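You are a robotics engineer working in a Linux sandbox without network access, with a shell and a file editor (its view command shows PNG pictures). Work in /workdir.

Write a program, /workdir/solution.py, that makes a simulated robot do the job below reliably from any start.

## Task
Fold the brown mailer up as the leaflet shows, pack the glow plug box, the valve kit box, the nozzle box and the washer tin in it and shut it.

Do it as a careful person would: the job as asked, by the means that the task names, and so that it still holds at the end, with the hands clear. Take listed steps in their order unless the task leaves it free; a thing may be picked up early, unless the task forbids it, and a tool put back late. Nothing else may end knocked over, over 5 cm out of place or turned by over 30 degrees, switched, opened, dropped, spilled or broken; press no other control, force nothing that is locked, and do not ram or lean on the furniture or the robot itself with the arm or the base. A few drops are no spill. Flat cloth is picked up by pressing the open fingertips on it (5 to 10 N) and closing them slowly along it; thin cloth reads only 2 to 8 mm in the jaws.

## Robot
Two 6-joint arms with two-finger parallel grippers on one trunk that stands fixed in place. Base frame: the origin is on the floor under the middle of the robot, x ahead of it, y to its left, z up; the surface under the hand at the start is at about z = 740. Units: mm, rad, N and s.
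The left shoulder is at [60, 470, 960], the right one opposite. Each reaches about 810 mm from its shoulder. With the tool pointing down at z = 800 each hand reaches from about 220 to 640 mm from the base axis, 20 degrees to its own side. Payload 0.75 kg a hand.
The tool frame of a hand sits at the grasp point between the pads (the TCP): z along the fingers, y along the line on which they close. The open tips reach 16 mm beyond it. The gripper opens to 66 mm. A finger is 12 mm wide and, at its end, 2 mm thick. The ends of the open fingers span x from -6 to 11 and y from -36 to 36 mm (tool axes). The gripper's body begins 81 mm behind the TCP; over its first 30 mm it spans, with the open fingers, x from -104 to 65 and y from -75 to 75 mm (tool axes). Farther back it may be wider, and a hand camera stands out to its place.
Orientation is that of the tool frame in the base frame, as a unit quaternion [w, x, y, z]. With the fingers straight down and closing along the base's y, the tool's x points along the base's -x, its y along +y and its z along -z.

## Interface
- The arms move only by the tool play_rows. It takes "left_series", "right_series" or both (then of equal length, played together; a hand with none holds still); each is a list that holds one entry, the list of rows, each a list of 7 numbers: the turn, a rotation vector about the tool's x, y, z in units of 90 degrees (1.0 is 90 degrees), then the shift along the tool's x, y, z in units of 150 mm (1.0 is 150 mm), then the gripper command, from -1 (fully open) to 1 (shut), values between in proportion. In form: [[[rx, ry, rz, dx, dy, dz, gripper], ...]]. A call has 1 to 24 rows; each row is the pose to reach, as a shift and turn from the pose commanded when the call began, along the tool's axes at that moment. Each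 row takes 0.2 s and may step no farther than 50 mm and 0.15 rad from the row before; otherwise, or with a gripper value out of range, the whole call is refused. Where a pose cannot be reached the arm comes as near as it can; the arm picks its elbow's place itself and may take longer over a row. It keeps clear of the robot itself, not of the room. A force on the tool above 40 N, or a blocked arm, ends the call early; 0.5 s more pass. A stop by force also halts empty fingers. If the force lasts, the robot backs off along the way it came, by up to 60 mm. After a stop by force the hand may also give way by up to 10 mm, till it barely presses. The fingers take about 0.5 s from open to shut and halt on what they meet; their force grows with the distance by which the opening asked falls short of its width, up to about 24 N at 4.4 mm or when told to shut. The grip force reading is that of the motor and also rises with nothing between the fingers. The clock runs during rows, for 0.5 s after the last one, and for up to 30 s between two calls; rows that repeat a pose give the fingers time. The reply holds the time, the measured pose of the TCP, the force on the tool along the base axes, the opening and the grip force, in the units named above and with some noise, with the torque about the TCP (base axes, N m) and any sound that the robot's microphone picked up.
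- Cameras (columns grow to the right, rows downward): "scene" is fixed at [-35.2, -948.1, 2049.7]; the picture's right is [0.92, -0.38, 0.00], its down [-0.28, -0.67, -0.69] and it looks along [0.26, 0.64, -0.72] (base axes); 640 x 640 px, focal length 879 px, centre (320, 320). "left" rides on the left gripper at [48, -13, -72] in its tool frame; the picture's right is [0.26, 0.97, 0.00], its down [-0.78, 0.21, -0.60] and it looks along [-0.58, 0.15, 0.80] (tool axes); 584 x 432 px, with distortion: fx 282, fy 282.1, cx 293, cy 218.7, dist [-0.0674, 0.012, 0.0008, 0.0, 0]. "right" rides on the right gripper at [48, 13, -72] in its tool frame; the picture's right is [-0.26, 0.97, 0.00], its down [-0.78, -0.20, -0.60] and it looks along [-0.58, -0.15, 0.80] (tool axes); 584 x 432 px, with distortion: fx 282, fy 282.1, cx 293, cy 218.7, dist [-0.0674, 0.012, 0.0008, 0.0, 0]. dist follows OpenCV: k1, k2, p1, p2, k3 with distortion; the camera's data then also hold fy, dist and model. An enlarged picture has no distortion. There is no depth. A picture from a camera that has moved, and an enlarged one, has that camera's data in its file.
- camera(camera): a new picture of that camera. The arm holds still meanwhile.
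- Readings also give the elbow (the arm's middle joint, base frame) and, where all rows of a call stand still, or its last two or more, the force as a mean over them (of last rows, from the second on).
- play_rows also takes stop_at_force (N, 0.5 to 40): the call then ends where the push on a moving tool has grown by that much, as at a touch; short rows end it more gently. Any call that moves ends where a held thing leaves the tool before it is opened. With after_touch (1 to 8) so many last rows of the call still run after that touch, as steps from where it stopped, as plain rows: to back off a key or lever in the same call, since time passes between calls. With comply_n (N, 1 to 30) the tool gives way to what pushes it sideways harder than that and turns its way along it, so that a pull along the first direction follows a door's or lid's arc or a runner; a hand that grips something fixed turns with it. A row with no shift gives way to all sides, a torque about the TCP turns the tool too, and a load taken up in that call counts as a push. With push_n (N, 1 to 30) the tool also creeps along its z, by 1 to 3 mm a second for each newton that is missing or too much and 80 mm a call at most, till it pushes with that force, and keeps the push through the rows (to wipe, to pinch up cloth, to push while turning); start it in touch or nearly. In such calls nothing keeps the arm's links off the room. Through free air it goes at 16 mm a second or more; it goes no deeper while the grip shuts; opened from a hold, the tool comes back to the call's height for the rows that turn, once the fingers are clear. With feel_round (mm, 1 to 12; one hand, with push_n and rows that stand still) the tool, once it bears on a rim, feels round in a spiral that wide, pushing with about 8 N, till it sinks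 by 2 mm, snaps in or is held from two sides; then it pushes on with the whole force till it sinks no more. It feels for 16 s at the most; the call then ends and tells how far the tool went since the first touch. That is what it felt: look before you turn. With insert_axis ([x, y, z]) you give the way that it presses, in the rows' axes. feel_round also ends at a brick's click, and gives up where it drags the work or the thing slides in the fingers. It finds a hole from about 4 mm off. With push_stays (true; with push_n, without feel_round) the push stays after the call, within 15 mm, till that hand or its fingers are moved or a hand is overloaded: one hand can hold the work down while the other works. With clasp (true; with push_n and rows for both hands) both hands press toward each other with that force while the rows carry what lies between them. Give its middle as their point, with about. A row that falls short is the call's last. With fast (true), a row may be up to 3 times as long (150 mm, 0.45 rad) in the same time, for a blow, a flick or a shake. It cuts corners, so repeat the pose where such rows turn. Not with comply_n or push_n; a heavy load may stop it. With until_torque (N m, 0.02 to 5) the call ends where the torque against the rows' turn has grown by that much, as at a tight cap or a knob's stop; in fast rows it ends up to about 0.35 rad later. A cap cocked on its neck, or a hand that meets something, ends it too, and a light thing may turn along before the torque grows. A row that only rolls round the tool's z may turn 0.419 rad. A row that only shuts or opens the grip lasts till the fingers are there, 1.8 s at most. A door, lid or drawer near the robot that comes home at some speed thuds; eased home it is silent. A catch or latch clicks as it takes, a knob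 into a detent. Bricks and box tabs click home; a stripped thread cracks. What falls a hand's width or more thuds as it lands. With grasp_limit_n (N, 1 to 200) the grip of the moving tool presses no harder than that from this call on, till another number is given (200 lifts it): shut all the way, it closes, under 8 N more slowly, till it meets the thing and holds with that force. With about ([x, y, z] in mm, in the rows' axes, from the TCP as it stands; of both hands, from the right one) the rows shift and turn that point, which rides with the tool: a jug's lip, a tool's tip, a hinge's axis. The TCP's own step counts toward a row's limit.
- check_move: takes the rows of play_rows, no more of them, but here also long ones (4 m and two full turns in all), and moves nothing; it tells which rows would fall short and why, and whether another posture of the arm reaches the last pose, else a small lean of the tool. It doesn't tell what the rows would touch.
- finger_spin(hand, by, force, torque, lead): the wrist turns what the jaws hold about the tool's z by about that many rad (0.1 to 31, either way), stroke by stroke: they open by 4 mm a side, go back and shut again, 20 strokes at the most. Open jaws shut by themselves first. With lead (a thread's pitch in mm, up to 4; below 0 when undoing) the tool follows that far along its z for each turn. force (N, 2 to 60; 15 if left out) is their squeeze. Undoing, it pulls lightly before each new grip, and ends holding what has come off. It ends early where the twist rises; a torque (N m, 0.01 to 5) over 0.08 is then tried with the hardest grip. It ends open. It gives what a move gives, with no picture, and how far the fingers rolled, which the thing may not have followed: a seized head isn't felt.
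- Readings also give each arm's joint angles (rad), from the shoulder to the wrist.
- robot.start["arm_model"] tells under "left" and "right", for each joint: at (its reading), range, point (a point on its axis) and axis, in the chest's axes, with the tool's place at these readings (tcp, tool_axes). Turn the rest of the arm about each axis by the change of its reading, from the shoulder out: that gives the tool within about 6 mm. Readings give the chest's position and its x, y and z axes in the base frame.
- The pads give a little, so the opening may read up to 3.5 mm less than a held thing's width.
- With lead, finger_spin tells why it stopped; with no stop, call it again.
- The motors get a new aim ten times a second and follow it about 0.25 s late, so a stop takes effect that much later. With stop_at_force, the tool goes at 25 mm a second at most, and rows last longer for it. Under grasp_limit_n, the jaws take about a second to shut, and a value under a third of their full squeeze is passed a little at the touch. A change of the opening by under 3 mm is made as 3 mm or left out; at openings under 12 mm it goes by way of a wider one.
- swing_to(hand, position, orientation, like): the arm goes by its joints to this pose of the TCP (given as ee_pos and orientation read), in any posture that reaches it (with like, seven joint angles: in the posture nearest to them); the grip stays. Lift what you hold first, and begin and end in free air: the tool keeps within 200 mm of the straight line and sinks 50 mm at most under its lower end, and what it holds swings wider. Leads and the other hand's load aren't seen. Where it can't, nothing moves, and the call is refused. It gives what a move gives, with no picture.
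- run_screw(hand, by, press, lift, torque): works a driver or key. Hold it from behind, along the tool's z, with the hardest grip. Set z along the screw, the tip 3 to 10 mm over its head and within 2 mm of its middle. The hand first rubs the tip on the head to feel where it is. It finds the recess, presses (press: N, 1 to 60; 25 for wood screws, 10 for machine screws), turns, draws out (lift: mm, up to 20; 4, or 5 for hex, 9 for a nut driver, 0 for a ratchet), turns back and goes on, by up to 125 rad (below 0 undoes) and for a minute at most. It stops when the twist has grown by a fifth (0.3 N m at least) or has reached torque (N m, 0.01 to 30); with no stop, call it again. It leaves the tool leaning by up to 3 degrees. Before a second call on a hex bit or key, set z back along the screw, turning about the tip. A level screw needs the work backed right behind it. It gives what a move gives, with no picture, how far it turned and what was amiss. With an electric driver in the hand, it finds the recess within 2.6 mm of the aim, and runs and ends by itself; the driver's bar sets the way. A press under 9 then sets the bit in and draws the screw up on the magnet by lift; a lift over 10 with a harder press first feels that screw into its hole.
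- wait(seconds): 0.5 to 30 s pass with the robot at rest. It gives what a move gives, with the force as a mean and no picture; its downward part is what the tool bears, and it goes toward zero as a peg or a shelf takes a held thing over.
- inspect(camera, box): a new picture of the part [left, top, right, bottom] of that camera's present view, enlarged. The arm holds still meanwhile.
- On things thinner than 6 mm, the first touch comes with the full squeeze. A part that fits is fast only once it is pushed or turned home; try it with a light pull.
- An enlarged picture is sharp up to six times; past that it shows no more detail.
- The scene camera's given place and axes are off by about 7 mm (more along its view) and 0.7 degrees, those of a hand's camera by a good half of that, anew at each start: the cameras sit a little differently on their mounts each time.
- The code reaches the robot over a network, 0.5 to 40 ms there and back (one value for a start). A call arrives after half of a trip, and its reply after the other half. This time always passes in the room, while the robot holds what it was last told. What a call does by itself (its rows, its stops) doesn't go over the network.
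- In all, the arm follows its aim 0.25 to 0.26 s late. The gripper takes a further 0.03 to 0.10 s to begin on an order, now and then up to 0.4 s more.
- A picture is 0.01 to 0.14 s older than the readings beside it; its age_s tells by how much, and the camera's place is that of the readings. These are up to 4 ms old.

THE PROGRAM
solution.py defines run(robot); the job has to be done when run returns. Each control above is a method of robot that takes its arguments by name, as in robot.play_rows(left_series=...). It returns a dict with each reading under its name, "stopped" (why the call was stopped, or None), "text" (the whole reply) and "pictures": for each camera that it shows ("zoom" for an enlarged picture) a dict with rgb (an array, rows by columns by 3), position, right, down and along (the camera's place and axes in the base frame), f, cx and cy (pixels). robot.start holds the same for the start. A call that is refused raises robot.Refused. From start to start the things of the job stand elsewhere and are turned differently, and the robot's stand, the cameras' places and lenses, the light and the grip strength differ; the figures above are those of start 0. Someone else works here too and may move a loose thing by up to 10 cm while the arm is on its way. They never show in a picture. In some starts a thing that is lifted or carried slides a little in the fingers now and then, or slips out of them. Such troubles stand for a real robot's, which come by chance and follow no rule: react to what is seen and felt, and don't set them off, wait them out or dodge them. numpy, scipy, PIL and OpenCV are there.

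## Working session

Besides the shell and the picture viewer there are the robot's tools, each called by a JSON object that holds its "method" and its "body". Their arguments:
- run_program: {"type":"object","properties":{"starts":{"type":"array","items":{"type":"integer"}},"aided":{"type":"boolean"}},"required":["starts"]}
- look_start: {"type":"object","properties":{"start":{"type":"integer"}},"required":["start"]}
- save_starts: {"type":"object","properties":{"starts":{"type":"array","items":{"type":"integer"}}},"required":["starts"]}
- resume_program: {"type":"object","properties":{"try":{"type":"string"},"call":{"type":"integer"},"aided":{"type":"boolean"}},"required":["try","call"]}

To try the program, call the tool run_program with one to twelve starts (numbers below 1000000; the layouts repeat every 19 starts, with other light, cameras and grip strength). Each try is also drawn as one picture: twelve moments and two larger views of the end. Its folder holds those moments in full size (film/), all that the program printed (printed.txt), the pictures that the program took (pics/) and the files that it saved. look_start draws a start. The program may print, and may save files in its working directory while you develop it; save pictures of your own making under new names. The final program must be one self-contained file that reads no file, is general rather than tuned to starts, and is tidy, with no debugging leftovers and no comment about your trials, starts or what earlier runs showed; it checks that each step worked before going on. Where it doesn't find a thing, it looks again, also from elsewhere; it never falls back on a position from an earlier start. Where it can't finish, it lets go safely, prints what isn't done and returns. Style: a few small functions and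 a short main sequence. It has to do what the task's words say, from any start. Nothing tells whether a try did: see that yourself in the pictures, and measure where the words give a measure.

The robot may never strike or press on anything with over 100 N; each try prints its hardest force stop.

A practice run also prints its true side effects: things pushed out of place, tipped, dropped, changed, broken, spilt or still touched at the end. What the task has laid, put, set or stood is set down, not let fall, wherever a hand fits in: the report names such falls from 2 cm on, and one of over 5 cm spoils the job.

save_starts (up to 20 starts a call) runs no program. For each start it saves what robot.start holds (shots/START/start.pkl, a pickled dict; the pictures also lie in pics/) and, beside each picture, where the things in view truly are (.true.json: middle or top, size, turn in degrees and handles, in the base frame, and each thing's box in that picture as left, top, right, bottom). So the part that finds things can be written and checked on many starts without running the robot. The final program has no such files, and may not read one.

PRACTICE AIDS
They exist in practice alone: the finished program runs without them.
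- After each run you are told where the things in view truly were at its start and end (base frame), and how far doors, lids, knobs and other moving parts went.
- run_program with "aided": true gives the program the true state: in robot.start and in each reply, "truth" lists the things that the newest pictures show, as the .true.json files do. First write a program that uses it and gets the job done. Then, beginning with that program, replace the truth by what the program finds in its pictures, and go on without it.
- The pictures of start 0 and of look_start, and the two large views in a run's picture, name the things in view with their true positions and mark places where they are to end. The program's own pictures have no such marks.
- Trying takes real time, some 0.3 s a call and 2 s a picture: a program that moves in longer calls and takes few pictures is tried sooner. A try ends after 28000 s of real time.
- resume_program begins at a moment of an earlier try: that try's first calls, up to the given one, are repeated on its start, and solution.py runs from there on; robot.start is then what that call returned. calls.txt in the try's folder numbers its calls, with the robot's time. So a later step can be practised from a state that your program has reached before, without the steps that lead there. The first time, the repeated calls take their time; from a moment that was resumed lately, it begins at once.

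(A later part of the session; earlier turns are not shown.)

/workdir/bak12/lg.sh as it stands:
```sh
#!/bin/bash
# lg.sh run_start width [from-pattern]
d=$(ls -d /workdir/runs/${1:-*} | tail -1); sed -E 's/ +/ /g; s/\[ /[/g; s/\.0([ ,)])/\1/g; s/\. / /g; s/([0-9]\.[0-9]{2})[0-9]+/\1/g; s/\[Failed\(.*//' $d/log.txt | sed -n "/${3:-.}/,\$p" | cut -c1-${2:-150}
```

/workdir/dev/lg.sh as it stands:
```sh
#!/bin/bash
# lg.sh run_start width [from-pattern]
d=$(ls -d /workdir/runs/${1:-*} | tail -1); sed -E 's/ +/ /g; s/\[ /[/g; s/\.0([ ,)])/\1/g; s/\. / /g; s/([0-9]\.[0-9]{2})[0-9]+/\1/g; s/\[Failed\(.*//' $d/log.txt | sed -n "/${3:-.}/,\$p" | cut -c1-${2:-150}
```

```bash
cd /workdir/dev; for s in 35 37 40 44 47 51; do echo "=== $s"; ./lg.sh 095_start$s 100 "mark s4" | grep -E "WT=|^stroke|^free" | sed -E 's/ tab.*//; s/ (x|y|z|yaw|tilt|[LR][FB]E|FW|BW|L|[LR]LW)=-?[0-9]+//g; s/[LR]OW=/o/; s/[LR]WT=/t/; s/[LR]IW=/i/; s/#[0-9]+/|/; s/stroke [0-9.]+/S/' | tr '\n' ' ' | sed 's/  */ /g; s/free [0-9. ]*/\n/g' | cut -c1-330; done; grep -n "u=\|course = np" /workdir/bak*/fold.py /workdir/dev/bak*/fold.py -A1 | cut -c1-230
```

```text
=== 35
 | i45 t7 o6 | i53 t10 | i30 t3 o86 | t1 o47 ROW=-0 | t31 o56 | t80 o34 | t63 o55 | t59 o59 | i16 t43 o47 | i103 t70 o91 | t76 S 75.8 104.5 | t80 S 79.5 100.9 S 78.8 101.6 
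| i30 t-2 | i53 t3 o4 | i60 t6 | i31 t1 o89 | i9 t-1 o64 | i11 t25 o60 | i9 t80 o34 | t63 o56 | t58 o61 | i23 t42 o45 | i92 t76 o90 | i100 t80 S 80.1 100.3 S 79.4 101 
=== 37
 | i50 t5 o3 | i59 t7 | t9 o28 ROW=2 | i32 t2 o85 ROW=1 | i6 t39 o50 | t83 o32 | t66 o52 | t61 o57 | i16 t44 o43 | i78 t86 o90 | i100 t81 S 80.6 99.8 | i97 t83 S 83.4 97.1 
| i48 t6 o5 | i56 t8 | i31 t3 o86 | t36 o52 | t82 o34 | t66 o53 | t62 o56 | i18 t44 o45 | i65 t95 o90 | i111 t87 RWT=69 S 69.1 110.9 | i99 t82 S 81.5 98.9 S 83.4 97.1 
=== 40
 | i47 t6 o6 | i55 t8 | t10 o30 ROW=2 | i31 t3 o85 | t1 o55 | i8 t-0 o63 | t33 o55 | t80 o34 | t64 o55 | t59 o59 | i17 t43 o46 | i81 t84 o89 | i44 t47 | i86 t82 o89 S 79.7 100.7 S 81.9 98.5 
| t6 o4 i49 | t8 o6 i55 | t3 i30 | t33 o54 | t82 o35 | t65 o54 | t60 o58 | t44 o46 i18 | t98 o90 i61 | t80 i101 S 79.7 100.6 S 81.8 98.7 
=== 44
 | i46 t6 o6 | i55 t8 | t10 o30 ROW=2 | i32 t4 o84 | i30 t1 o46 ROW=0 | i9 t-1 o63 | i11 t25 o61 | i9 t81 o33 | t63 o55 | t58 o59 | i18 t43 o46 | i86 t81 o89 S 78.5 101.9 | i97 t83 S 83.4 97.1 S 83.8 96.7 
| i50 t5 o6 | i56 t7 | i32 t2 o85 | t1 o47 | t30 o56 | t80 o34 | i10 t64 o54 | t59 o58 | i20 t42 o47 | i67 t93 o90 | i100 t80 S 80.2 100.2 S 82.3 98.1 
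=== 47
 | i45 t7 o5 | i55 t10 | i33 t4 o83 ROW=1 | t1 o46 | i11 t29 o57 | i8 t83 o31 | t66 o52 | t61 o57 | i17 t44 o44 | i96 t71 o90 | i106 t75 S 74.6 105.7 | i97 t83 S 83.3 97.2 S 84.1 96.3 
| i88 t93 | i31 t2 | i43 t0 | i26 t-1 | t0 | i28 t-2 | i54 t4 o3 | i59 t7 | i32 t2 o86 | i30 t0 o56 | t25 | t81 o34 | t62 o56 | t58 o60 | i21 t43 o46 | i78 t86 o90 | i100 t80 S 79.9 100.5 | i98 t83 S 82.6 97.9 
=== 51
 | o5 t6 i47 | t8 i55 | o85 t3 i31 | o47 t1 ROW=-0 | o63 t-1 i9 | o54 t33 | o32 t82 | o54 t63 | o58 t59 | o46 t43 i17 | o90 t62 i102 S 64.2 115.6 | t71 i109 S 71 109.1 S 72.2 107.9 S 70.8 109.3 S 72.6 107.6 | t62 i90 
| o52 t44 i65 | o89 t60 i106 | t63 i116 S 63.3 116.5 | t68 i112 S 67.9 112.1 S 70.4 109.7 | t72 i108 S 72.3 107.9 S 71.6 108.6 | t61 i91 
| o52 t44 i69 | o89 t59 i108 S 61.7 117.9 | t67 i113 S 67.1 112.8 | t70 i110 S 69.9 110.2 S 69.4 110.6 S 70.3 109.8 | t60 i93 
| o52 t43 i70 
/workdir/bak12/fold.py:269:    course = np.array([(outer - 6, top, inner, 36, 50, 12), (outer + 5, 62, 40, 36, 50, 9), (outer + 15, 62, 40, 36, 42, 0), (89, 62, 40, 38, 22, 0),
/workdir/bak12/fold.py-270-                       (90, 80, 52, 38, 4, 0), (90, 88, 62, 38, -4, 0), (90, 85, 80, 36, -4, 0), (90, 78, 99, 35, 0, 0)])
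--
/workdir/bak13/fold.py:260:    course = np.array([(outer - 6, top, inner, 36, 50, 12), (outer + 5, 62, 40, 36, 50, 9), (outer + 15, 62, 40, 36, 42, 0), (89, 62, 40, 38, 22, 0),
/workdir/bak13/fold.py-261-                       (90, 80, 52, 38, 4, 0), (90, 88, 62, 36, -4, 0), (90, 82, 84, 32, -4, 0)])
--
/workdir/dev/bak10/fold.py:275:    course = np.array([(outer - 6, top, inner, 36, 50, 12), (outer + 5, 62, 40, 36, 50, 9), (outer + 15, 62, 40, 36, 42, 0), (89, 62, 40, 38, 22, 0),
/workdir/dev/bak10/fold.py-276-                       (90, 80, 52, 38, 4, 0), (90, 88, 62, 38, -4, 0), (90, 85, 80, 36, -4, 0), (90, 78, 99, 35, 0, 0)])
--
/workdir/dev/bak11/fold.py:285:    course = np.array([(outer - 6, top, inner, 36, 50, 12), (outer + 5, 62, 40, 36, 50, 9), (outer + 15, 62, 40, 36, 42, 0), (89, 62, 40, 38, 22, 0),
/workdir/dev/bak11/fold.py-286-                       (90, 80, 52, 38, 4, 0), (90, 88, 62, 38, -4, 0), (90, 85, 80, 36, -4, 0), (90, 78, 99, 35, 0, 0)])
--
/workdir/dev/bak9/fold.py:291:    course = np.array([(outer - 6, top, inner, 36, 50, 12), (outer + 5, 62, 40, 36, 50, 9), (outer + 15, 62, 40, 36, 42, 0), (89, 62, 40, 38, 22, 0),
/workdir/dev/bak9/fold.py-292-                       (90, 80, 52, 38, 4, 0), (90, 88, 62, 38, -4, 0), (90, 85, 80, 36, -4, 0), (90, 78, 99, 35, 0, 0)])
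```

```bash
cd /workdir/dev; for s in 35 37 40 44 47 51; do echo -n "$s: "; ./lg.sh 095_start$s 200 "mark s1" | sed '/mark s8/q' | grep -oE "(FW|BW| L)=[-0-9]+|mark s[0-9]|^stroke|gauge (back|front) [0-9]+ [0-9.]+ [0-9.]+|[LR][BF]E=1[56][0-9]" | tr '\n' ' ' | sed 's/  */ /g; s/gauge //g; s/mark //g'; echo; done; ./lg.sh 095_start51 200 "mark s3" | sed '/mark s4/q' | grep -Ev "^(@|go|way|there)" | cut -c1-150 | tail -22
```

```text
35: s1 FW=138 FW=140 FW=83 front 81 0.4 83.3 s2 FW=80 BW=34 BW=44 back 44 0.7 44.2 s3 BW=108 L=4 BW=135 L=2 BW=78 back 78 0.6 78.1 BW=138 BW=81 back 82 0.6 81.1 s4 FW=75 BW=78 BW=73 LBE=159 LFE=152 FW=93 FW=84 L=6 BW=81 L=1 stroke stroke FW=88 stroke s5 BW=88 L=-1 s6 RBE=159 RFE=160 stroke stroke s7 L=0 s8 
37: s1 FW=129 FW=137 FW=82 front 80 0.5 82.4 FW=139 FW=84 front 83 0.4 84.3 s2 BW=34 back 43 0.7 33.6 s3 BW=44 BW=102 L=5 BW=136 L=1 BW=80 back 79 0.7 80.3 BW=139 BW=83 back 81 0.7 82.5 s4 LBE=150 BW=75 LBE=156 FW=81 LFE=161 FW=77 FW=93 FW=84 L=9 BW=83 L=1 stroke stroke s5 FW=88 BW=88 L=-2 s6 L=0 RBE=161 RFE=156 stroke stroke stroke s7 L=-2 s8 
40: s1 front 34 1 32.0 FW=134 FW=81 front 80 0.5 80.9 FW=138 FW=83 front 81 0.5 82.8 s2 BW=34 back 44 0.9 34.0 s3 BW=44 BW=120 L=4 BW=138 L=2 back 83 0.9 139.6 s4 BW=82 FW=79 BW=75 LBE=152 BW=72 LFE=158 FW=93 FW=83 L=9 BW=82 L=1 front 82 0.7 82.9 back 81 0.5 81.9 FW=93 FW=83 L=19 L=7 stroke FW=88 stroke s5 BW=88 L=4 s6 L=7 L=4 RBE=160 RFE=160 stroke stroke s7 L=2 L=4 s8 
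44: s1 FW=137 FW=82 front 81 0.4 82.4 s2 BW=34 back 43 0.7 33.8 s3 BW=44 BW=113 L=3 BW=137 L=2 BW=81 back 79 0.8 80.9 BW=138 BW=81 back 81 0.7 81.4 s4 FW=78 BW=74 LBE=161 LFE=155 FW=74 FW=93 FW=83 L=8 L=1 stroke FW=86 stroke stroke s5 BW=88 L=-0 L=1 L=-3 L=-1 s6 FW=90 RBE=161 RFE=165 stroke stroke s7 L=1 L=-1 s8 
47: s1 FW=140 FW=144 FW=86 front 86 0.4 85.8 s2 BW=34 BW=44 back 42 0.9 44.0 s3 BW=109 L=5 BW=136 L=2 BW=80 back 80 0.8 79.9 back 80 0.7 79.9 s4 FW=83 BW=77 LBE=156 BW=71 LBE=161 LFE=154 FW=77 FW=93 FW=86 L=10 L=1 stroke stroke stroke s5 BW=88 L=-1 s6 RBE=158 FW=89 RFE=160 stroke stroke s7 s8 
51: s1 FW=139 FW=84 front 80 0.5 84.3 FW=140 FW=142 FW=85 front 81 0.4 84.9 s2 BW=34 back 43 0.7 34.0 s3 BW=44 BW=106 L=5 BW=95 L=11 BW=51 L=1 back 51 0.8 51.0 BW=128 BW=136 BW=79 back 79 0.7 78.7 s4 FW=82 LBE=150 BW=70 LBE=161 LFE=155 FW=78 FW=93 FW=85 L=7 L=1 stroke stroke stroke stroke stroke BW=79 front 86 0.5 84.8 back 79 0.5 78.8 FW=93 FW=85 L=12 L=1 stroke stroke stroke FW=82 stroke stroke front 83 0.6 82.2 back 79 0.4 78.8 FW=93 FW=85 L=12 L=1 stroke stroke stroke FW=82 stroke stroke 
gauge innerL 27 1.7 20.8
thread 20.31 [(2.6, 50, 76, 41), (7.9, 62, 76, 26), (2.1, 75, 76, 26), (1.9, 62, 56, 11), (2.4, 50, 56, -4), (0.6, 50, 36, -19), (0.2, 40, 36, -19), (
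thread 7.17 [(1.8, 40, 76, -4), (1.9, 40, 76, -4), (1.3, 50, 76, -4), (0.9, 62, 76, -4), (0.5, 62, 76, -4), (0.1, 50, 56, -19), (0, 50, 56, -19), (0, 
look 0.74 187 [1.2 -2.2 0.7] -0.0
 #198 BW=106 L=5 ROW=2 z=745 tilt=2
 #199 BW=95 LLW=11 L=11 ROW=-0 x=358 z=741 yaw=11 tilt=0
 #200 LBE=28
 #201 BW=51 LLW=1 L=1
look 0.26 64 [-2.4 7.5 -1.6] 0.3
look 0.79 197 [-21.4 4.2 -2.5] 6.6
gauge back 51 0.8 51.0
thread 10.81 [(1.4, 62, 69, 34), (3.3, 75, 69, 19), (1.6, 75, 69, 19), (1.5, 62, 69, 4), (0.6, 62, 49, -11), (0.3, 62, 49, -11), (0.2, 62, 49, -11), (
thread 4.27 [(1.2, 28, 49, 34), (1.3, 40, 49, 34), (0.7, 50, 49, 34), (0.4, 50, 49, 49), (0, 50, 29, 34), (0, 50, 29, 34), (0, 50, 29, 34), (0, 50, 29
look 0.85 134 [-0.1 0.3 3.4] -0.5
 #210 LBE=1 BW=128
 #211 LBE=-1 BW=136
 #212 RBE=-2
 #213 LBE=11 BW=79 x=355
look 0.72 163 [-5.3 0.2 -3.1] 0.7
look 0.72 163 [-5.3 0.2 -3.1] 0.7
gauge back 79 0.7 78.7
== mark s4 217 579.5
```

```bash
cd /workdir/dev; cat ov.py; ls /workdir/runs/095_start40/ | grep "ov_6[5-7]"; python3 ov.py 095_start40 2 1 651,660,662,670; for s in 35 37 44 47; do echo == $s;  ./lg.sh 095_start$s 120 "mark s10" | grep -Ev "^(@|go|thread|way|there|here)" | sed -E 's/ (no|va|gl|wa)[xyzt]=[-0-9]+//g' | tr '\n' ';'; done
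```

```text
# ov.py run cols scale call,call,...
import sys,glob,cv2,numpy as np
d=sorted(glob.glob('/workdir/runs/'+(sys.argv[1] if sys.argv[1]!='last' else '*')))[-1]
fs=sorted(glob.glob(d+'/ov_*.jpg')); cols=int(sys.argv[2]); s=float(sys.argv[3]); num=lambda f:int(f.split('ov_')[1][:-4])
if len(sys.argv)>4: fs=[min(fs,key=lambda f:abs(num(f)-int(i))) for i in sys.argv[4].split(',')]
ims=[cv2.putText(cv2.resize(cv2.imread(f),(int(584*s),int(432*s)),interpolation=cv2.INTER_AREA),f.split('ov_')[1][:-4],(3,14),0,.5,(0,255,255)) for f in fs]
while len(ims)%cols: ims.append(ims[0]*0)
cv2.imwrite('/workdir/pics/m.png',np.vstack([np.hstack(ims[i:i+cols]) for i in range(0,len(ims),cols)])); print([num(f) for f in fs])
ov_651.jpg
ov_661.jpg
ov_663.jpg
ov_670.jpg
ov_672.jpg
ov_674.jpg
ov_678.jpg
[651, 661, 661, 670]
== 35
== mark s10 621 1513.7;choose 0.1 [30, 0, 0, 1];look 0.7 49 [0.3 -0.7 -0.3] -0.4;gripped 1.9; #627 BW=91 L=10 TF=33 yaw=17; #628 TF=68 x=383; #630 L=1 TF=35;look 0.7 284 [2.9 1.1 -0.5] 1.2;look 0.69 286 [2.8 1.1 -0.7] 1.2;gauge flap 35 0.8 35.1;choose 0.3 [0, 0, 1];look 0.92 124 [1.8 1.1 1.1] -0.1; TXT 637 1551.3 ['stopped in row 21 (left hand): the held thing left the tool; the commanded pose is now the measured on; #637 L=30 TF=138; #638; #639 L=86 TF=94; #640 L=91 TF=88;look 0.65 323 [1.1 0.7 3.9] 0.3;look 0.64 320 [1 0.8 4 ] 0.3;gauge lid 90 0.4 91.2;== mark s11 643 1566.8;== 37
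== mark s10 567 1424.6;choose 0.08 [30, 0, 0, 1];look 0.66 38 [0.6 -1.4 -0.5] 0.1;gripped 2.0; #574 BW=91 L=10 TF=33 y=259; #575 TF=67 x=395; #577 L=1 TF=35 y=262;look 0.7 268 [5.7 6 -1.2] 1.3;look 0.4 120 [6.8 -21 0.2] 1.3;gauge flap 34 0.7 35.0;choose 0.14 [0, 0, 1];look 0.85 119 [1.9 -0.8 2.1] -0.1; TXT 584 1463.9 ['stopped in row 24 (left hand): the held thing left the tool; the commanded pose is now the measured on; #584 L=42 TF=141 x=392; #586 L=90 TF=90;look 0.55 238 [-3 2.2 2.1] 0.4;look 0.53 236 [-3.1 2.2 2.1] 0.5;gauge lid 90 0.3 91.2;look 0.57 186 [-7.3 0.2 0.4] 0.2;look 0.76 184 [-7.2 1.4 3.3] 0.2;gauge lid 93 0.5 91.2;== mark s11 592 1483.7;== 44
== mark s10 630 1550.6;choose 1.25 [30, 0, -30, 1];look 0.64 81 [1.6 -1.2 -0.5] 0.2;gripped 1.8; #636 BW=91 L=10 TF=34 x=364; #637 TF=67; #639 L=1 TF=35;look 0.67 250 [4.2 -2.4 -1.5] -0.1;look 0.67 251 [4.3 -2.4 -1.5] -0.2;gauge flap 35 0.7 34.8;choose 0.2 [0, 0, -1];look 0.85 151 [0.1 0 0.7] -0.3; #647 L=44 TF=136; #648 L=91 TF=88;look 0.55 276 [3 1 3.3] -0.1;look 0.56 282 [3 1 3.3] -0.1;gauge lid 90 0.3 91.2;look 0.62 282 [-0.9 -0.2 -1.6] 0.2;look 0.59 300 [-0.9 -0.3 -1.5] 0.3;gauge lid 89 0.4 91.2;== mark s11 655 1609.6;== 47
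== mark s10 584 1404.0;choose 0.7 [30, 0, -15, 1];look 0.66 42 [-0.7 -0.4 -0.5] -0.1; #590 x=372;gripped 2.0; #591 BW=91 L=11 TF=33 x=375; #592 TF=66 x=378; #593; #594 L=1 TF=34;look 0.64 279 [4.9 1.5 -1.2] -0.0;look 0.64 279 [5 1.6 -1.1] 0.1;gauge flap 34 0.8 34.2;choose 0.13 [0, 0, 1];look 0.83 107 [-1.9 -0 1.5] 0.4; TXT 601 1442.5 ['stopped in row 24 (left hand): the held thing left the tool; the commanded pose is now the measured on; #601 L=39 TF=141 x=374; #602 L=42; #603 L=90 TF=90;look 0.64 237 [-1.1 0.3 -1.4] 0.3;look 0.59 229 [-1 0.4 -1.3] 0.4;gauge lid 88 0.5 91.2;== mark s11 607 1456.9;
```

View /workdir/pics/m.png

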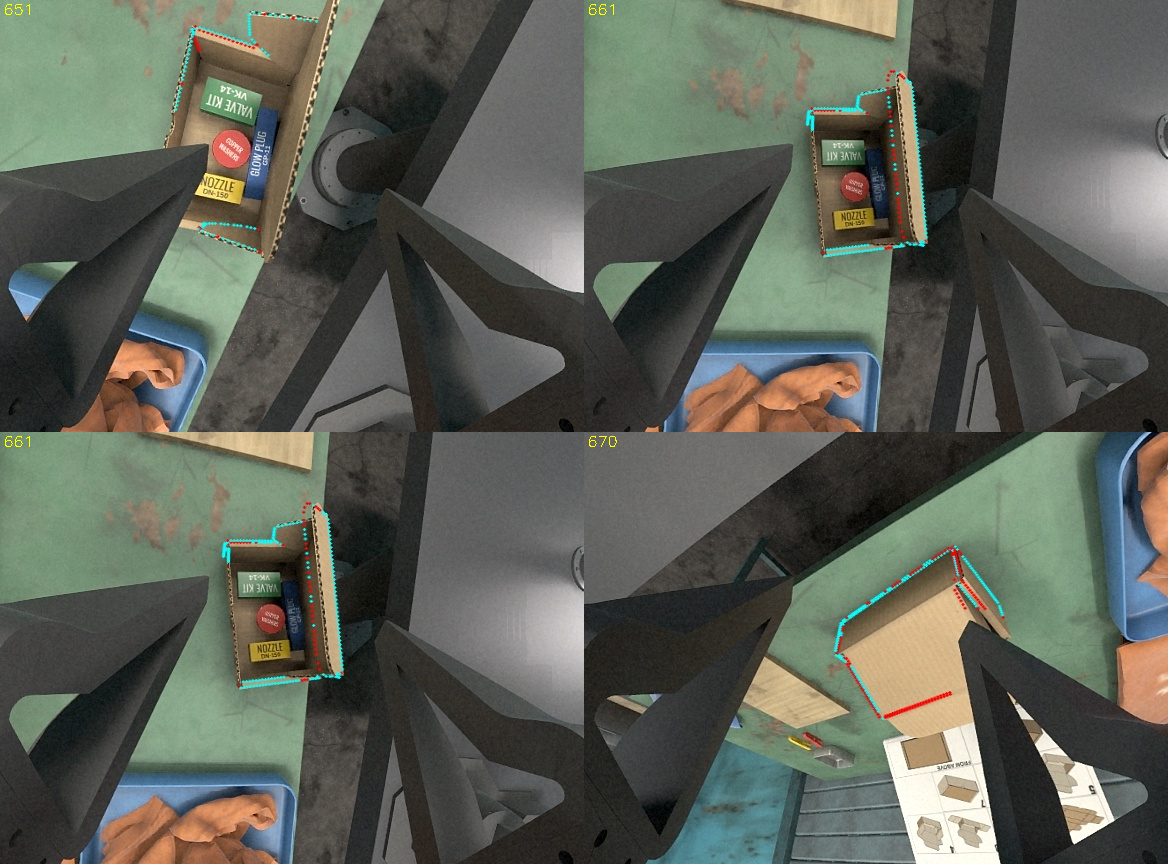

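```bash
cd /workdir/dev; sed -n 76,280p see.py
```

```text
        for E, (name, (parent, crease, _, _)) in zip(folds[1:], list(PANELS.items())[1:]):
            R, t = found[parent]
            found[name] = (R @ E, t + R @ (crease - E @ crease))
        return np.array([f[0] for f in found.values()]), np.array([f[1] for f in found.values()])

    def frame(self, name):
        """A panel's point on its crease and its axes: away from the crease, along it, and out of the inner face."""
        parent, at, way, _ = PANELS[name]
        R, t = (a[NAMES.index(name)] for a in self.frames())
        return R @ at + t, R @ np.c_[way, cross(UP, way), UP]

    def rim(self, eye):
        """The outline points on the faces turned to the eye, their outward directions and the faces' normals."""
        R, t = (a[RIM_PANEL] for a in self.frames())
        P, normal = np.einsum("nij,nj->ni", R, RIM) + t, R[:, :, 2]
        normal = normal * np.sign(((eye - P) * normal).sum(1))[:, None]
        return P + 1.5 * normal, np.einsum("nij,nj->ni", R, RIM_OUT), normal

    def meets(self, eye, P):
        """How far along the lines of sight through P the first panel lies (1 is at P)."""
        first = np.full(len(P), np.inf)
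        for R, t, (_, _, _, outline) in zip(*self.frames(), PANELS.values()):
            e, d = (eye - t) @ R, (P - eye) @ R
            f = (1.5 + 1.5 * np.sign(e[2]) - e[2]) / (d[:, 2] + 1e-9)
            hit, side = (e + f[:, None] * d)[:, None, :2] - outline, np.roll(outline, -1, 0) - outline
            inside = (side[:, 0] * hit[..., 1] - side[:, 1] * hit[..., 0] > 0).all(1) & (f > 0)
            first = np.where(inside, np.minimum(first, f), first)
        return first


class View:
    """A picture and the place it was taken from."""

    def __init__(self, picture, pose=None):
        self.picture = picture
        axes = Rotation.from_matrix(np.c_[picture["right"], picture["down"], picture["along"]]).as_matrix()
        self.p, self.R = pose or (vec(*picture["position"]), axes)
        self.rgb = cv2.GaussianBlur(picture["rgb"].astype("f4"), (0, 0), 0.7) + 8
        self.red = np.clip(np.log(self.rgb[..., 0] / self.rgb[..., 1]), -0.2, 0.25)
        glare = np.clip((self.rgb[..., 0] - 245) / 12, 0, 1) * np.clip((255 - self.rgb[..., 2]) / 25, 0, 1)
        self.red = np.where(glare > 0, np.maximum(self.red, 0.2 * glare), self.red).astype("f4")
        self.free = np.ones(self.red.shape, "f4")

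    def project(self, P, pose=None):
        p, R = pose or (self.p, self.R)
        c, C = self.picture, (P - p) @ R
        x, y = C[..., 0] / np.maximum(C[..., 2], 1), C[..., 1] / np.maximum(C[..., 2], 1)
        k1, k2, p1, p2, k3 = c.get("dist", np.zeros(5))
        r = np.minimum(x * x + y * y, 3)
        f = 1 + r * (k1 + r * (k2 + r * k3))
        x, y = x * f + 2 * p1 * x * y + p2 * (r + 2 * x * x), y * f + p1 * (r + 2 * y * y) + 2 * p2 * x * y
        return np.stack([c["cx"] + c["f"] * x - 0.5, c["cy"] + c.get("fy", c["f"]) * y - 0.5], -1)

    def hide_fingers(self, p, R, opening):
        for s in (1, -1):
            corners = p + (FINGER * vec(1, s, 1) + vec(0, s * opening / 2, 0)) @ R.T
            hull = cv2.convexHull(self.project(corners).clip(-3000, 3000).astype("i4"))
            cv2.fillConvexPoly(self.free, hull, 0)
        self.free = cv2.erode(self.free, np.ones((17, 17)))

    def chart(self, middle, half, cell, z=TABLE):
        """The pixels that show a square of the level plane z; rows run along x and columns along y."""
        g = np.arange(-half, half, cell)
        return self.project(np.stack(np.broadcast_arrays(middle[0] + g[:, None], middle[1] + g, z), -1))


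def sample(image, uv):
    uv = np.asarray(uv, "f4").reshape(len(uv), -1, 2)
    return cv2.remap(image, uv[..., 0], uv[..., 1], cv2.INTER_LINEAR)


def largest(mask):
    labels = ndimage.label(mask)[0]
    return labels == 1 + np.bincount(labels.ravel(), minlength=2)[1:].argmax()


def visible(view, mailer, among=slice(None)):
    """Which outline points can be seen, and which of them stand against something else than card."""
    P, out, normal = (a[among] for a in mailer.rim(view.p))
    ray = (P - view.p) / np.linalg.norm(P - view.p, axis=1)[:, None]
    slant = -(ray * normal).sum(1)
    seen = (sample(view.free, view.project(P))[:, 0] > 0.99) & (mailer.meets(view.p, P) > 0.985) & (slant > 0.15)
    behind = mailer.meets(view.p, P + out * (4 / np.maximum(slant, 0.4))[:, None])
    return seen & (behind > 1.04), np.isinf(behind)


def edges(view, mailer, reach):
    """Searches across the outline for the picture's edge: its pixels, their normals and how clear it is."""
    seen, clear = visible(view, mailer)
    index = np.flatnonzero(seen & (clear | (reach <= 4)))
    P, out, normal = (a[index] for a in mailer.rim(view.p))
    if len(index) < 5:
        return index, P[:, :2], P[:, :2], np.zeros(len(index))
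    uv = view.project(P)
    t = view.project(P + cross(out, normal)) - uv
    n = t[:, ::-1] * (1, -1) / np.linalg.norm(t, axis=1)[:, None]
    n *= np.sign((n * (view.project(P + out) - uv)).sum(1))[:, None]
    s = np.arange(-reach - 3.5, reach + 3.6, 0.5)
    line = uv[:, None] + s[:, None] * n[:, None]
    rgb, red, free, s = sample(view.rgb, line), sample(view.red, line), sample(view.free, line), s[7:-7]
    a, b = rgb[:, 5:-9], rgb[:, 9:-5]
    step = np.linalg.norm(a - b, axis=2) / (np.linalg.norm(rgb[:, 2:-12] + rgb[:, 12:-2], axis=2) + 100) * 2
    gate = np.where(clear[index, None], np.clip((red[:, :-14] - red[:, 14:]) / 0.2, 0, 1), 0.6)
    score = step * gate * free[:, :-14] * free[:, 14:] * (1 - 0.3 * (s / reach) ** 2)
    i, k = np.arange(len(index)), score.argmax(1).clip(1, len(s) - 2)
    bend = np.minimum(step[i, k - 1] - 2 * step[i, k] + step[i, k + 1], -1e-6)
    shift = s[k] + np.clip(0.25 * (step[i, k - 1] - step[i, k + 1]) / bend, -0.3, 0.3)
    return index, uv + shift[:, None] * n, n, np.clip(score[i, k] / 0.06 - 0.6, 0, 1)


def settle(misses, x, weight, noise):
    """A robust Gauss-Newton step on parameters of unit spread; gives them, the misses that remain and the spread that does."""
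    e = misses(x)
    J = np.stack([(misses(x + d) - e) / 1e-3 for d in np.eye(len(x)) * 1e-3], 1)
    for _ in range(4):
        w = weight / (1 + (e / noise) ** 2) ** 2 / (2 * noise) ** 2
        doubt = np.linalg.inv(J.T @ (J * w[:, None]) + np.eye(len(x)))
        d = -doubt @ (J.T @ (w * e) + x)
        x, e = x + d, e + J @ d
    return x, e, np.sqrt(np.diag(doubt))


def fit(view, first, doubts, reaches, spread):
    """Moves the mailer and the creases named in doubts (degrees) till the outline lies on the picture's edges."""
    spread = np.r_[spread, list(doubts.values())]
    x = np.zeros(len(spread))

    def model(x):
        x = x * spread
        angles = {**first.angles, **{name: first.angles[name] + d for name, d in zip(doubts, x[6:])}}
        return Mailer(first.p + x[:3], turn(x[3:6]) @ first.R, angles)

    for reach in reaches:
        index, uv, n, weight = edges(view, model(x), reach)
        x, e, doubt = settle(lambda x: ((view.project(model(x).rim(view.p)[0][index]) - uv) * n).sum(1), x, weight, max(reach / 4, 0.6))
    view.matched = (index, (weight > 0.3) & (np.abs(e) < 1.5))
    mailer = model(x)
    mailer.doubts = dict(zip(doubts, (doubt * spread)[6:]))
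    return mailer, view.matched[1].sum() / max(len(index), 30)


def fit_lens(arm, pictures):
    """Finds how the camera truly sits on the hand from the outline of the open fingers."""
    view = View({**pictures[0], "rgb": np.max([p["rgb"] for p in pictures], 0)})
    lines = (((-5, 0, 0), (10, 0, 0), 0.15, 0.85), ((5, 2.4, 0), (0.21, 0.4, -1), 2, 30), ((-5, 0, 0), (-0.35, 0.09, -1), 2, 30))
    P, along = np.array([[(vec(*p) + vec(0, arm.opening / 2, 0) + k * vec(*d)) * (1, s, 1), vec(*d) * (1, s, 1)]
                         for s in (1, -1) for p, d, a, b in lines for k in np.linspace(a, b, 9)]).transpose(1, 0, 2)
    lens, found = lambda x: (arm.mount[0] + arm.mount[1] @ x[:3] * 4, turn(x[3:] * 0.005) @ arm.mount[1]), []
    for x in vec(*product((0, -1.5, 1.5), (0, -1.5, 1.5), (0, -2, 2), [0], [0], [0])):
        for reach in (25, 15, 8, 4, 3, 2):
            uv = view.project(P, lens(x))
            n = (view.project(P + along / 10, lens(x)) - uv)[:, ::-1] * (1, -1)
            n *= (np.sign((n * (uv - uv.reshape(2, -1, 2).mean(1).repeat(27, 0))).sum(1)) / np.linalg.norm(n, axis=1))[:, None]
            s = np.arange(-reach - 1, reach + 1.1, 0.25)
            light = sample(view.rgb, uv[:, None] + s[:, None] * n[:, None]).max(2)
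            rise = light[:, 8:] - light[:, :-8]
            uv = uv + s[4:-4][rise.argmax(1), None] * n
            x, e, _ = settle(lambda x: ((view.project(P, lens(x)) - uv) * n).sum(1), x, rise.max(1) > 15, max(reach / 4, 0.4))
        found.append(((1 / (1 + e * e)).mean(), lens(x)))
    share, arm.lens = max(found + [(0.6, arm.lens)], key=lambda f: f[0]); LAST[:] = [share]


def search(view, mailer, middle, half, turns):
    """Where the mailer's flat parts match the red-to-green steps of the table's plane best."""
    uv = view.chart(middle, half + 300, 4, TABLE + 3)
    chart, known = sample(view.red, uv), sample(view.free, uv)
    chart = cv2.GaussianBlur((np.where(np.abs(chart) > 0.249, 0.1, chart) * known).astype("f4"), (0, 0), 1.2)
    level, sky, best = Mailer(np.zeros(3), np.eye(3), mailer.angles), vec(0, 0, 1e5), (-np.inf,)
    P, out, _ = level.rim(sky)
    lone = np.isinf(level.meets(sky, P + 7 * out)) & (P[:, 2] < 6)
    for angle in turns:
        pattern = np.zeros((151, 151), "f4")
        for sign in (1, -1):
            np.add.at(pattern, tuple(np.round(((P - sign * 7 * out)[lone] @ Rz(angle).T)[:, :2] / 4 + 75).astype(int).T), sign)
        match = cv2.matchTemplate(chart, pattern, cv2.TM_CCORR)
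        i, j = np.unravel_index(match.argmax(), match.shape)
        best = max(best, (match[i, j], middle[0] - half + 4 * i, middle[1] - half + 4 * j, angle))
    return Mailer(vec(*best[1:3], TABLE), Rz(best[3]), mailer.angles)


def overlap(views, first, doubts):
    """Changes what is named in doubts till the mailer covers the most card, and the least else, in the pictures."""
    def model(x):
        return first.bent({name: np.clip(first.angles[name] + d, 0, 125) if name in NAMES else d for name, d in zip(doubts, x * spread)})

    def worth(x):
        corners, total = [np.insert(panel[3], 2, 1.5, 1) @ R.T + t for panel, R, t in zip(PANELS.values(), *model(x).frames())], 0
        for view, card in zip(views, cards):
            mask = np.zeros(card.shape, "u1")
            for part in np.split(view.project(np.vstack(corners)), np.cumsum([len(c) for c in corners[:-1]])):
                cv2.fillConvexPoly(mask, ((part - 1) * 16 / 3).clip(-1e5, 1e5).astype("i4"), 1, shift=4)
            total += (card * mask).sum()
        return total - 25 * x @ x

    cards = [cv2.resize(((view.red - 0.08) / 0.05).clip(-1, 1) * view.free, None, fx=1 / 3, fy=1 / 3, interpolation=cv2.INTER_AREA) for view in views]
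    spread, chance = vec(*doubts.values()), np.random.default_rng(0)
    x, scatter = np.zeros(len(doubts)), np.eye(len(doubts))
    for _ in range(16):
        best = np.array(sorted(chance.multivariate_normal(x, scatter, 70), key=worth)[-10:])
        x, scatter = best.mean(0), 0.45 * scatter + 0.055 * (best - x).T @ (best - x)
    return model(x)
```

```bash
cd /workdir/dev; ./lg.sh 095_start44 130 "mark s9" | sed '/mark s10/q' | grep -E -B7 -A5 "FAILED" | grep -Ev "^(go|thread|way|there)" | sed -E 's/ (no|va|gl|wa)[xyzt]=[-0-9]+//g'
```

```text
grip 1384.5 tips [51 180.7 7.4] [33.3 198.8 7.5] err [-1 0.5 0.4] F [-0.4 1.3 2 ] T [-1.6 0.4 0.2] op 25.3 8.5
 #560
@560
 #561
 #562
look 0.21 13 [0.4 1.2 -0.1] -0.3
FAILED the mailer is not where it was
 #564
@564
 #565
 #566
--
grip 1492 tips [55.7 178.6 5 ] [41.1 211.3 4.9] err [1.2 -0.7 -1.2] F [1.8 -2.8 2.4] T [-1.4 -0.3 -0.5] op 35.8 6.0
 #605
@605
 #606
 #607
look 0.24 17 [-1 1.1 0.7] -0.1
FAILED the mailer is not where it was
 #609
@609
 #610
 #611
```

```bash
cd /workdir/dev; wc -l base.py see.py job.py plan.py fold.py sides.py items.py pack.py lid.py place.py main.py dbg.py m20.py; cat mk.sh; cat base.py
```

```text
  191 base.py
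  276 see.py
  195 job.py
  134 plan.py
  278 fold.py
   98 sides.py
   56 items.py
  146 pack.py
   77 lid.py
  106 place.py
   43 main.py
  132 dbg.py
    6 m20.py
 1738 total
#!/bin/bash
# mk.sh main.py [run mark]...
cd /workdir/dev; cat base.py see.py job.py plan.py fold.py sides.py items.py pack.py lid.py place.py main.py dbg.py $1 > /workdir/solution.py; shift
[ -n "$1" ] && echo "STATES = []" >> /workdir/solution.py
while [ -n "$1" ]; do d=$(ls -d /workdir/runs/$1* | head -1); python3 -c "
import json; s=json.load(open('$d/mark_$2.json')); s['id']='$1 $2'; open('/workdir/solution.py','a').write('\nSTATES.append(%r)\n'%s); print('$(basename $d)', s['n'])"; shift 2; done
python3 -m py_compile /workdir/solution.py; rm -rf /workdir/__pycache__
import re
from contextlib import suppress
from copy import copy
from itertools import product

import cv2
import numpy as np
from scipy import ndimage
from scipy.optimize import least_squares
from scipy.spatial.distance import cdist
from scipy.spatial.transform import Rotation, Slerp

TABLE, BOARD = 740.0, 752.0
TIP = np.array([3.0, 0.0, 15.5])
UP = np.array([0.0, 0.0, 1.0])
REST = np.array([300.0, 440.0, 1020.0])
FINGER = np.array([[x, y, z] for z, xs, ys in ((0, (-6, 6), (0, 2.5)), (-70, (-28, 28), (0, 26))) for x in xs for y in ys], float)
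DOWN = np.diag([-1.0, 1.0, -1.0])
GIVE = np.array([10.0, 3.35, 3.0, 15.0, 12.0, 70.0]) * 1e-3


class Failed(Exception):
    """A step that could not be done."""


def vec(*a):
    return np.array(a, float)


def turn(v):
    return Rotation.from_rotvec(v).as_matrix()


def rotvec(R):
    return Rotation.from_matrix(R).as_rotvec()


def Rz(deg):
    c, s = np.cos(np.radians(deg)), np.sin(np.radians(deg))
    return np.array([[c, -s, 0], [s, c, 0], [0, 0, 1]])


def Rx(deg):
    return Rz(deg)[[2, 0, 1]][:, [2, 0, 1]]


def Ry(deg):
    return Rz(deg)[[1, 2, 0]][:, [1, 2, 0]]


def cross(a, b):
    return a[..., [1, 2, 0]] * b[..., [2, 0, 1]] - a[..., [2, 0, 1]] * b[..., [1, 2, 0]]


class Arm:
    """One arm. Poses are those of the point between the fingertips, corrected by the joints' zero errors."""

    def __init__(self, name, start):
        model, six = start["arm_model"][name], [0, 1, 3, 4, 5, 6]
        chest = vec(*start["chest position"])
        self.name, self.side = name, 1 if name == "left" else -1
        self.q0, self.limits = np.array(model["at"])[six], np.array(model["range"])[six]
        self.points, axes = np.array(model["point"])[six] + chest, np.array(model["axis"], float)[six]
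        self.axes = axes / np.linalg.norm(axes, axis=1)[:, None]
        self.R0 = Rotation.from_matrix(np.array(model["tool_axes"]).T).as_matrix()
        self.p0 = np.array(model["tcp"]) + chest + self.R0 @ TIP
        self.zero, self.offset, self.taken_from = np.zeros(6), np.zeros(3), None
        tip, _, _, (_, shoulder, elbow, _, wrist, _) = self.chain(np.zeros(6))
        upper = elbow - shoulder
        self.wrist, self.links = tip - wrist, (np.linalg.norm(upper), np.linalg.norm(wrist - elbow), np.arctan2(upper[0], upper[2]))
        self.read(start)
        self.resync()
        view = View(start["pictures"][name])
        self.mount = self.lens = (self.R0.T @ (view.p - self.p0), self.R0.T @ view.R)

    def read(self, reply):
        R = Rotation.from_quat(np.roll(reply[self.name + "_orientation"], -1)).as_matrix()
        self.reply, self.tcp, self.opening = reply, (vec(*reply[self.name + "_ee_pos"]), R), reply[self.name + "_opening"]
        self.raw = self.solve(self.tcp[0] + R @ TIP + self.offset, R, np.delete(reply[self.name + "_joint angles"], 2))[0]

    def resync(self):
        self.aim, self.load, self.gap, self.lean = self.q, np.zeros(3), self.opening, np.zeros(6)
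        self.cmd = self.order(self.aim, self.load)

    @property
    def q(self):
        return self.raw + self.zero

    @property
    def pose(self):
        return self.chain(self.q)[:2]

    def chain(self, q):
        """Tip position, tool axes, joint axes and joint points."""
        R, t, axes, points = np.eye(3), np.zeros(3), [], []
        for E, axis, point in zip(turn(self.axes * (q - self.q0)[:, None]), self.axes, self.points):
            axes.append(R @ axis)
            points.append(R @ point + t)
            t, R = t + R @ (point - E @ point), R @ E
        return R @ self.p0 + t + self.offset, R @ self.R0, np.array(axes), np.array(points) + self.offset

    def eye(self, q):
        """Place and axes of the hand's camera."""
        p, R = self.chain(q)[:2]
        return p + R @ self.lens[0], R @ self.lens[1]

    def solve(self, p, R, q=None):
        """Joint angles for a pose or for many, with the wrist bent as in q, and the least room (rad) that they leave."""
        (x, y, z), (upper, fore, crook) = (p - R @ self.wrist - self.points[1] - self.offset).T, self.links
        bend, s = (x * x + y * y + z * z - upper ** 2 - fore ** 2) / (2 * upper * fore), 1 if q is None or q[4] >= 0 else -1
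        bearing, elbow = np.arctan2(y, x), np.arccos(np.clip(bend, -1, 1))
        rise = np.arctan2(np.hypot(x, y), z) - np.arctan2(fore * np.sin(elbow), upper + fore * np.cos(elbow))
        M = (turn(np.multiply.outer(-rise - elbow, (0, 1, 0))) @ turn(np.multiply.outer(-bearing, UP)) @ R).T
        q = vec(-self.side * bearing, rise - crook, elbow + crook, -self.side * np.arctan2(s * M[2, 1], s * M[2, 0]),
                s * np.arccos(np.clip(M[2, 2], -1, 1)), -self.side * np.arctan2(s * M[1, 2], -s * M[0, 2])).T
        low, high = self.limits.T + self.zero
        return q, np.minimum(np.minimum(q - low, high - q).min(-1), elbow - 0.2 + np.minimum(0, 1 - bend))

    def order(self, q, load):
        """The TCP pose to command so that the sagging, sticking joints end at q and press with load."""
        p, R, axes, points = self.chain(q)
        weight = lambda at, kg: -9.81e-3 * kg * cross(axes, at - points)[:, 2]
        torque = (weight((points[1] + points[2]) / 2, 0.8) * vec(0, 1, 0, 0, 0, 0)
                  + weight((points[2] + points[4]) / 2, 0.75) * vec(0, 1, 1, 0, 0, 0)
                  + weight(p - R @ vec(13, 0, 130), 0.9) - cross(axes, p - points) @ load / 1000)
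        sag = GIVE * torque + vec(0, -0.0037, 0, 0, -0.001, 0)
        friction = vec(4.6, 3 + 1.25 * abs(torque[1]), 7.6, 2, 2, 5) * 1e-3
        p, R = self.chain(q - self.zero - sag + friction * self.lean)[:2]
        return p - R @ TIP - self.offset, R


class Rig:
    """Both arms and the calls that move them."""

    def __init__(self, robot):
        self.robot, self.heard = robot, ""
        self.left, self.right = self.arms = [Arm(name, robot.start) for name in ("left", "right")]

    def take(self, reply):
        for arm in self.arms:
            arm.read(reply)
        self.heard += reply["text"]
        return reply

    def trace(self, arm, ways, step, q=None):
        """Joint angles, opening and load for each row along waypoints (position, axes, opening, load)."""
        q = arm.aim if q is None else q
        (p, R), gap, load, rows = arm.chain(q)[:2], arm.gap, arm.load, []
        for way in ways:
            p1, R1, gap1, load1 = [b if a is None else a for a, b in zip((*way, *[None] * 4), (p, R, gap, load))]
            d = rotvec(R.T @ R1)
            n = int(max(1, np.ceil(np.linalg.norm(p1 - p) / step), np.ceil(np.linalg.norm(d) / min(0.11, step / 90)),
                        np.ceil(np.linalg.norm(load1 - load) / 8)))
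            for f in np.arange(1, n + 1) / n:
                before, (q, room) = q, arm.solve(p + (p1 - p) * f, R @ turn(d * f), q)
                if room < 0.03 or np.abs(q - before).max() > 0.8:
                    raise Failed(f"the {arm.name} hand cannot reach {np.round(p1)}")
                rows.append((q, gap + (gap1 - gap) * f, load + (load1 - load) * f))
            p, R, gap, load = p1, R1, gap1, load1
        return rows

    def play(self, arm, rows, **options):
        """Runs rows of joint angles, opening and load."""
        while rows:
            (p0, R0), out = arm.cmd, []
            for q, arm.gap, arm.load in rows[:24]:
                arm.lean, arm.aim = np.clip(arm.lean + (q - arm.aim) / 0.002, -1, 1), q
                p, R = arm.cmd = arm.order(q, arm.load)
                out.append(np.r_[rotvec(R0.T @ R) / (np.pi / 2), R0.T @ (p - p0) / 150, np.clip(1 - arm.gap / 33, -1, 1)].tolist())
            reply = self.take(self.robot.play_rows(**{arm.name + "_series": [out]}, **options))
            let_slip = re.search(r"row (\d+).*left the tool", reply["stopped"] or "")
            if let_slip:
                self.swing(arm, rows[int(let_slip[1]) - 1][0])
            elif reply["stopped"] or "out of reach" in reply["text"]:
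                arm.resync()
                raise Failed(f"the {arm.name} hand was stopped ({reply['stopped'] or 'out of reach'})")
            rows = rows[int(let_slip[1]) - 1 if let_slip else 24:]

    def move(self, arm, *ways, step=30, rest=0, **options):
        rows = self.trace(arm, ways, step)
        self.play(arm, rows + rows[-1:] * rest, **options)

    def wait(self, seconds):
        self.take(self.robot.wait(seconds=seconds))

    def swing(self, arm, q):
        """Goes straight to joint angles. Unlike rows, this sets the commanded pose outright."""
        arm.lean, arm.aim, arm.load = np.sign(q - arm.q), q, np.zeros(3)
        p, R = arm.cmd = arm.order(q, arm.load)
        self.take(self.robot.swing_to(hand=arm.name, position=p.tolist(), like=np.insert(q, 2, 0).tolist(),
                                      orientation=np.roll(Rotation.from_matrix(R).as_quat(), 1).tolist()))
```

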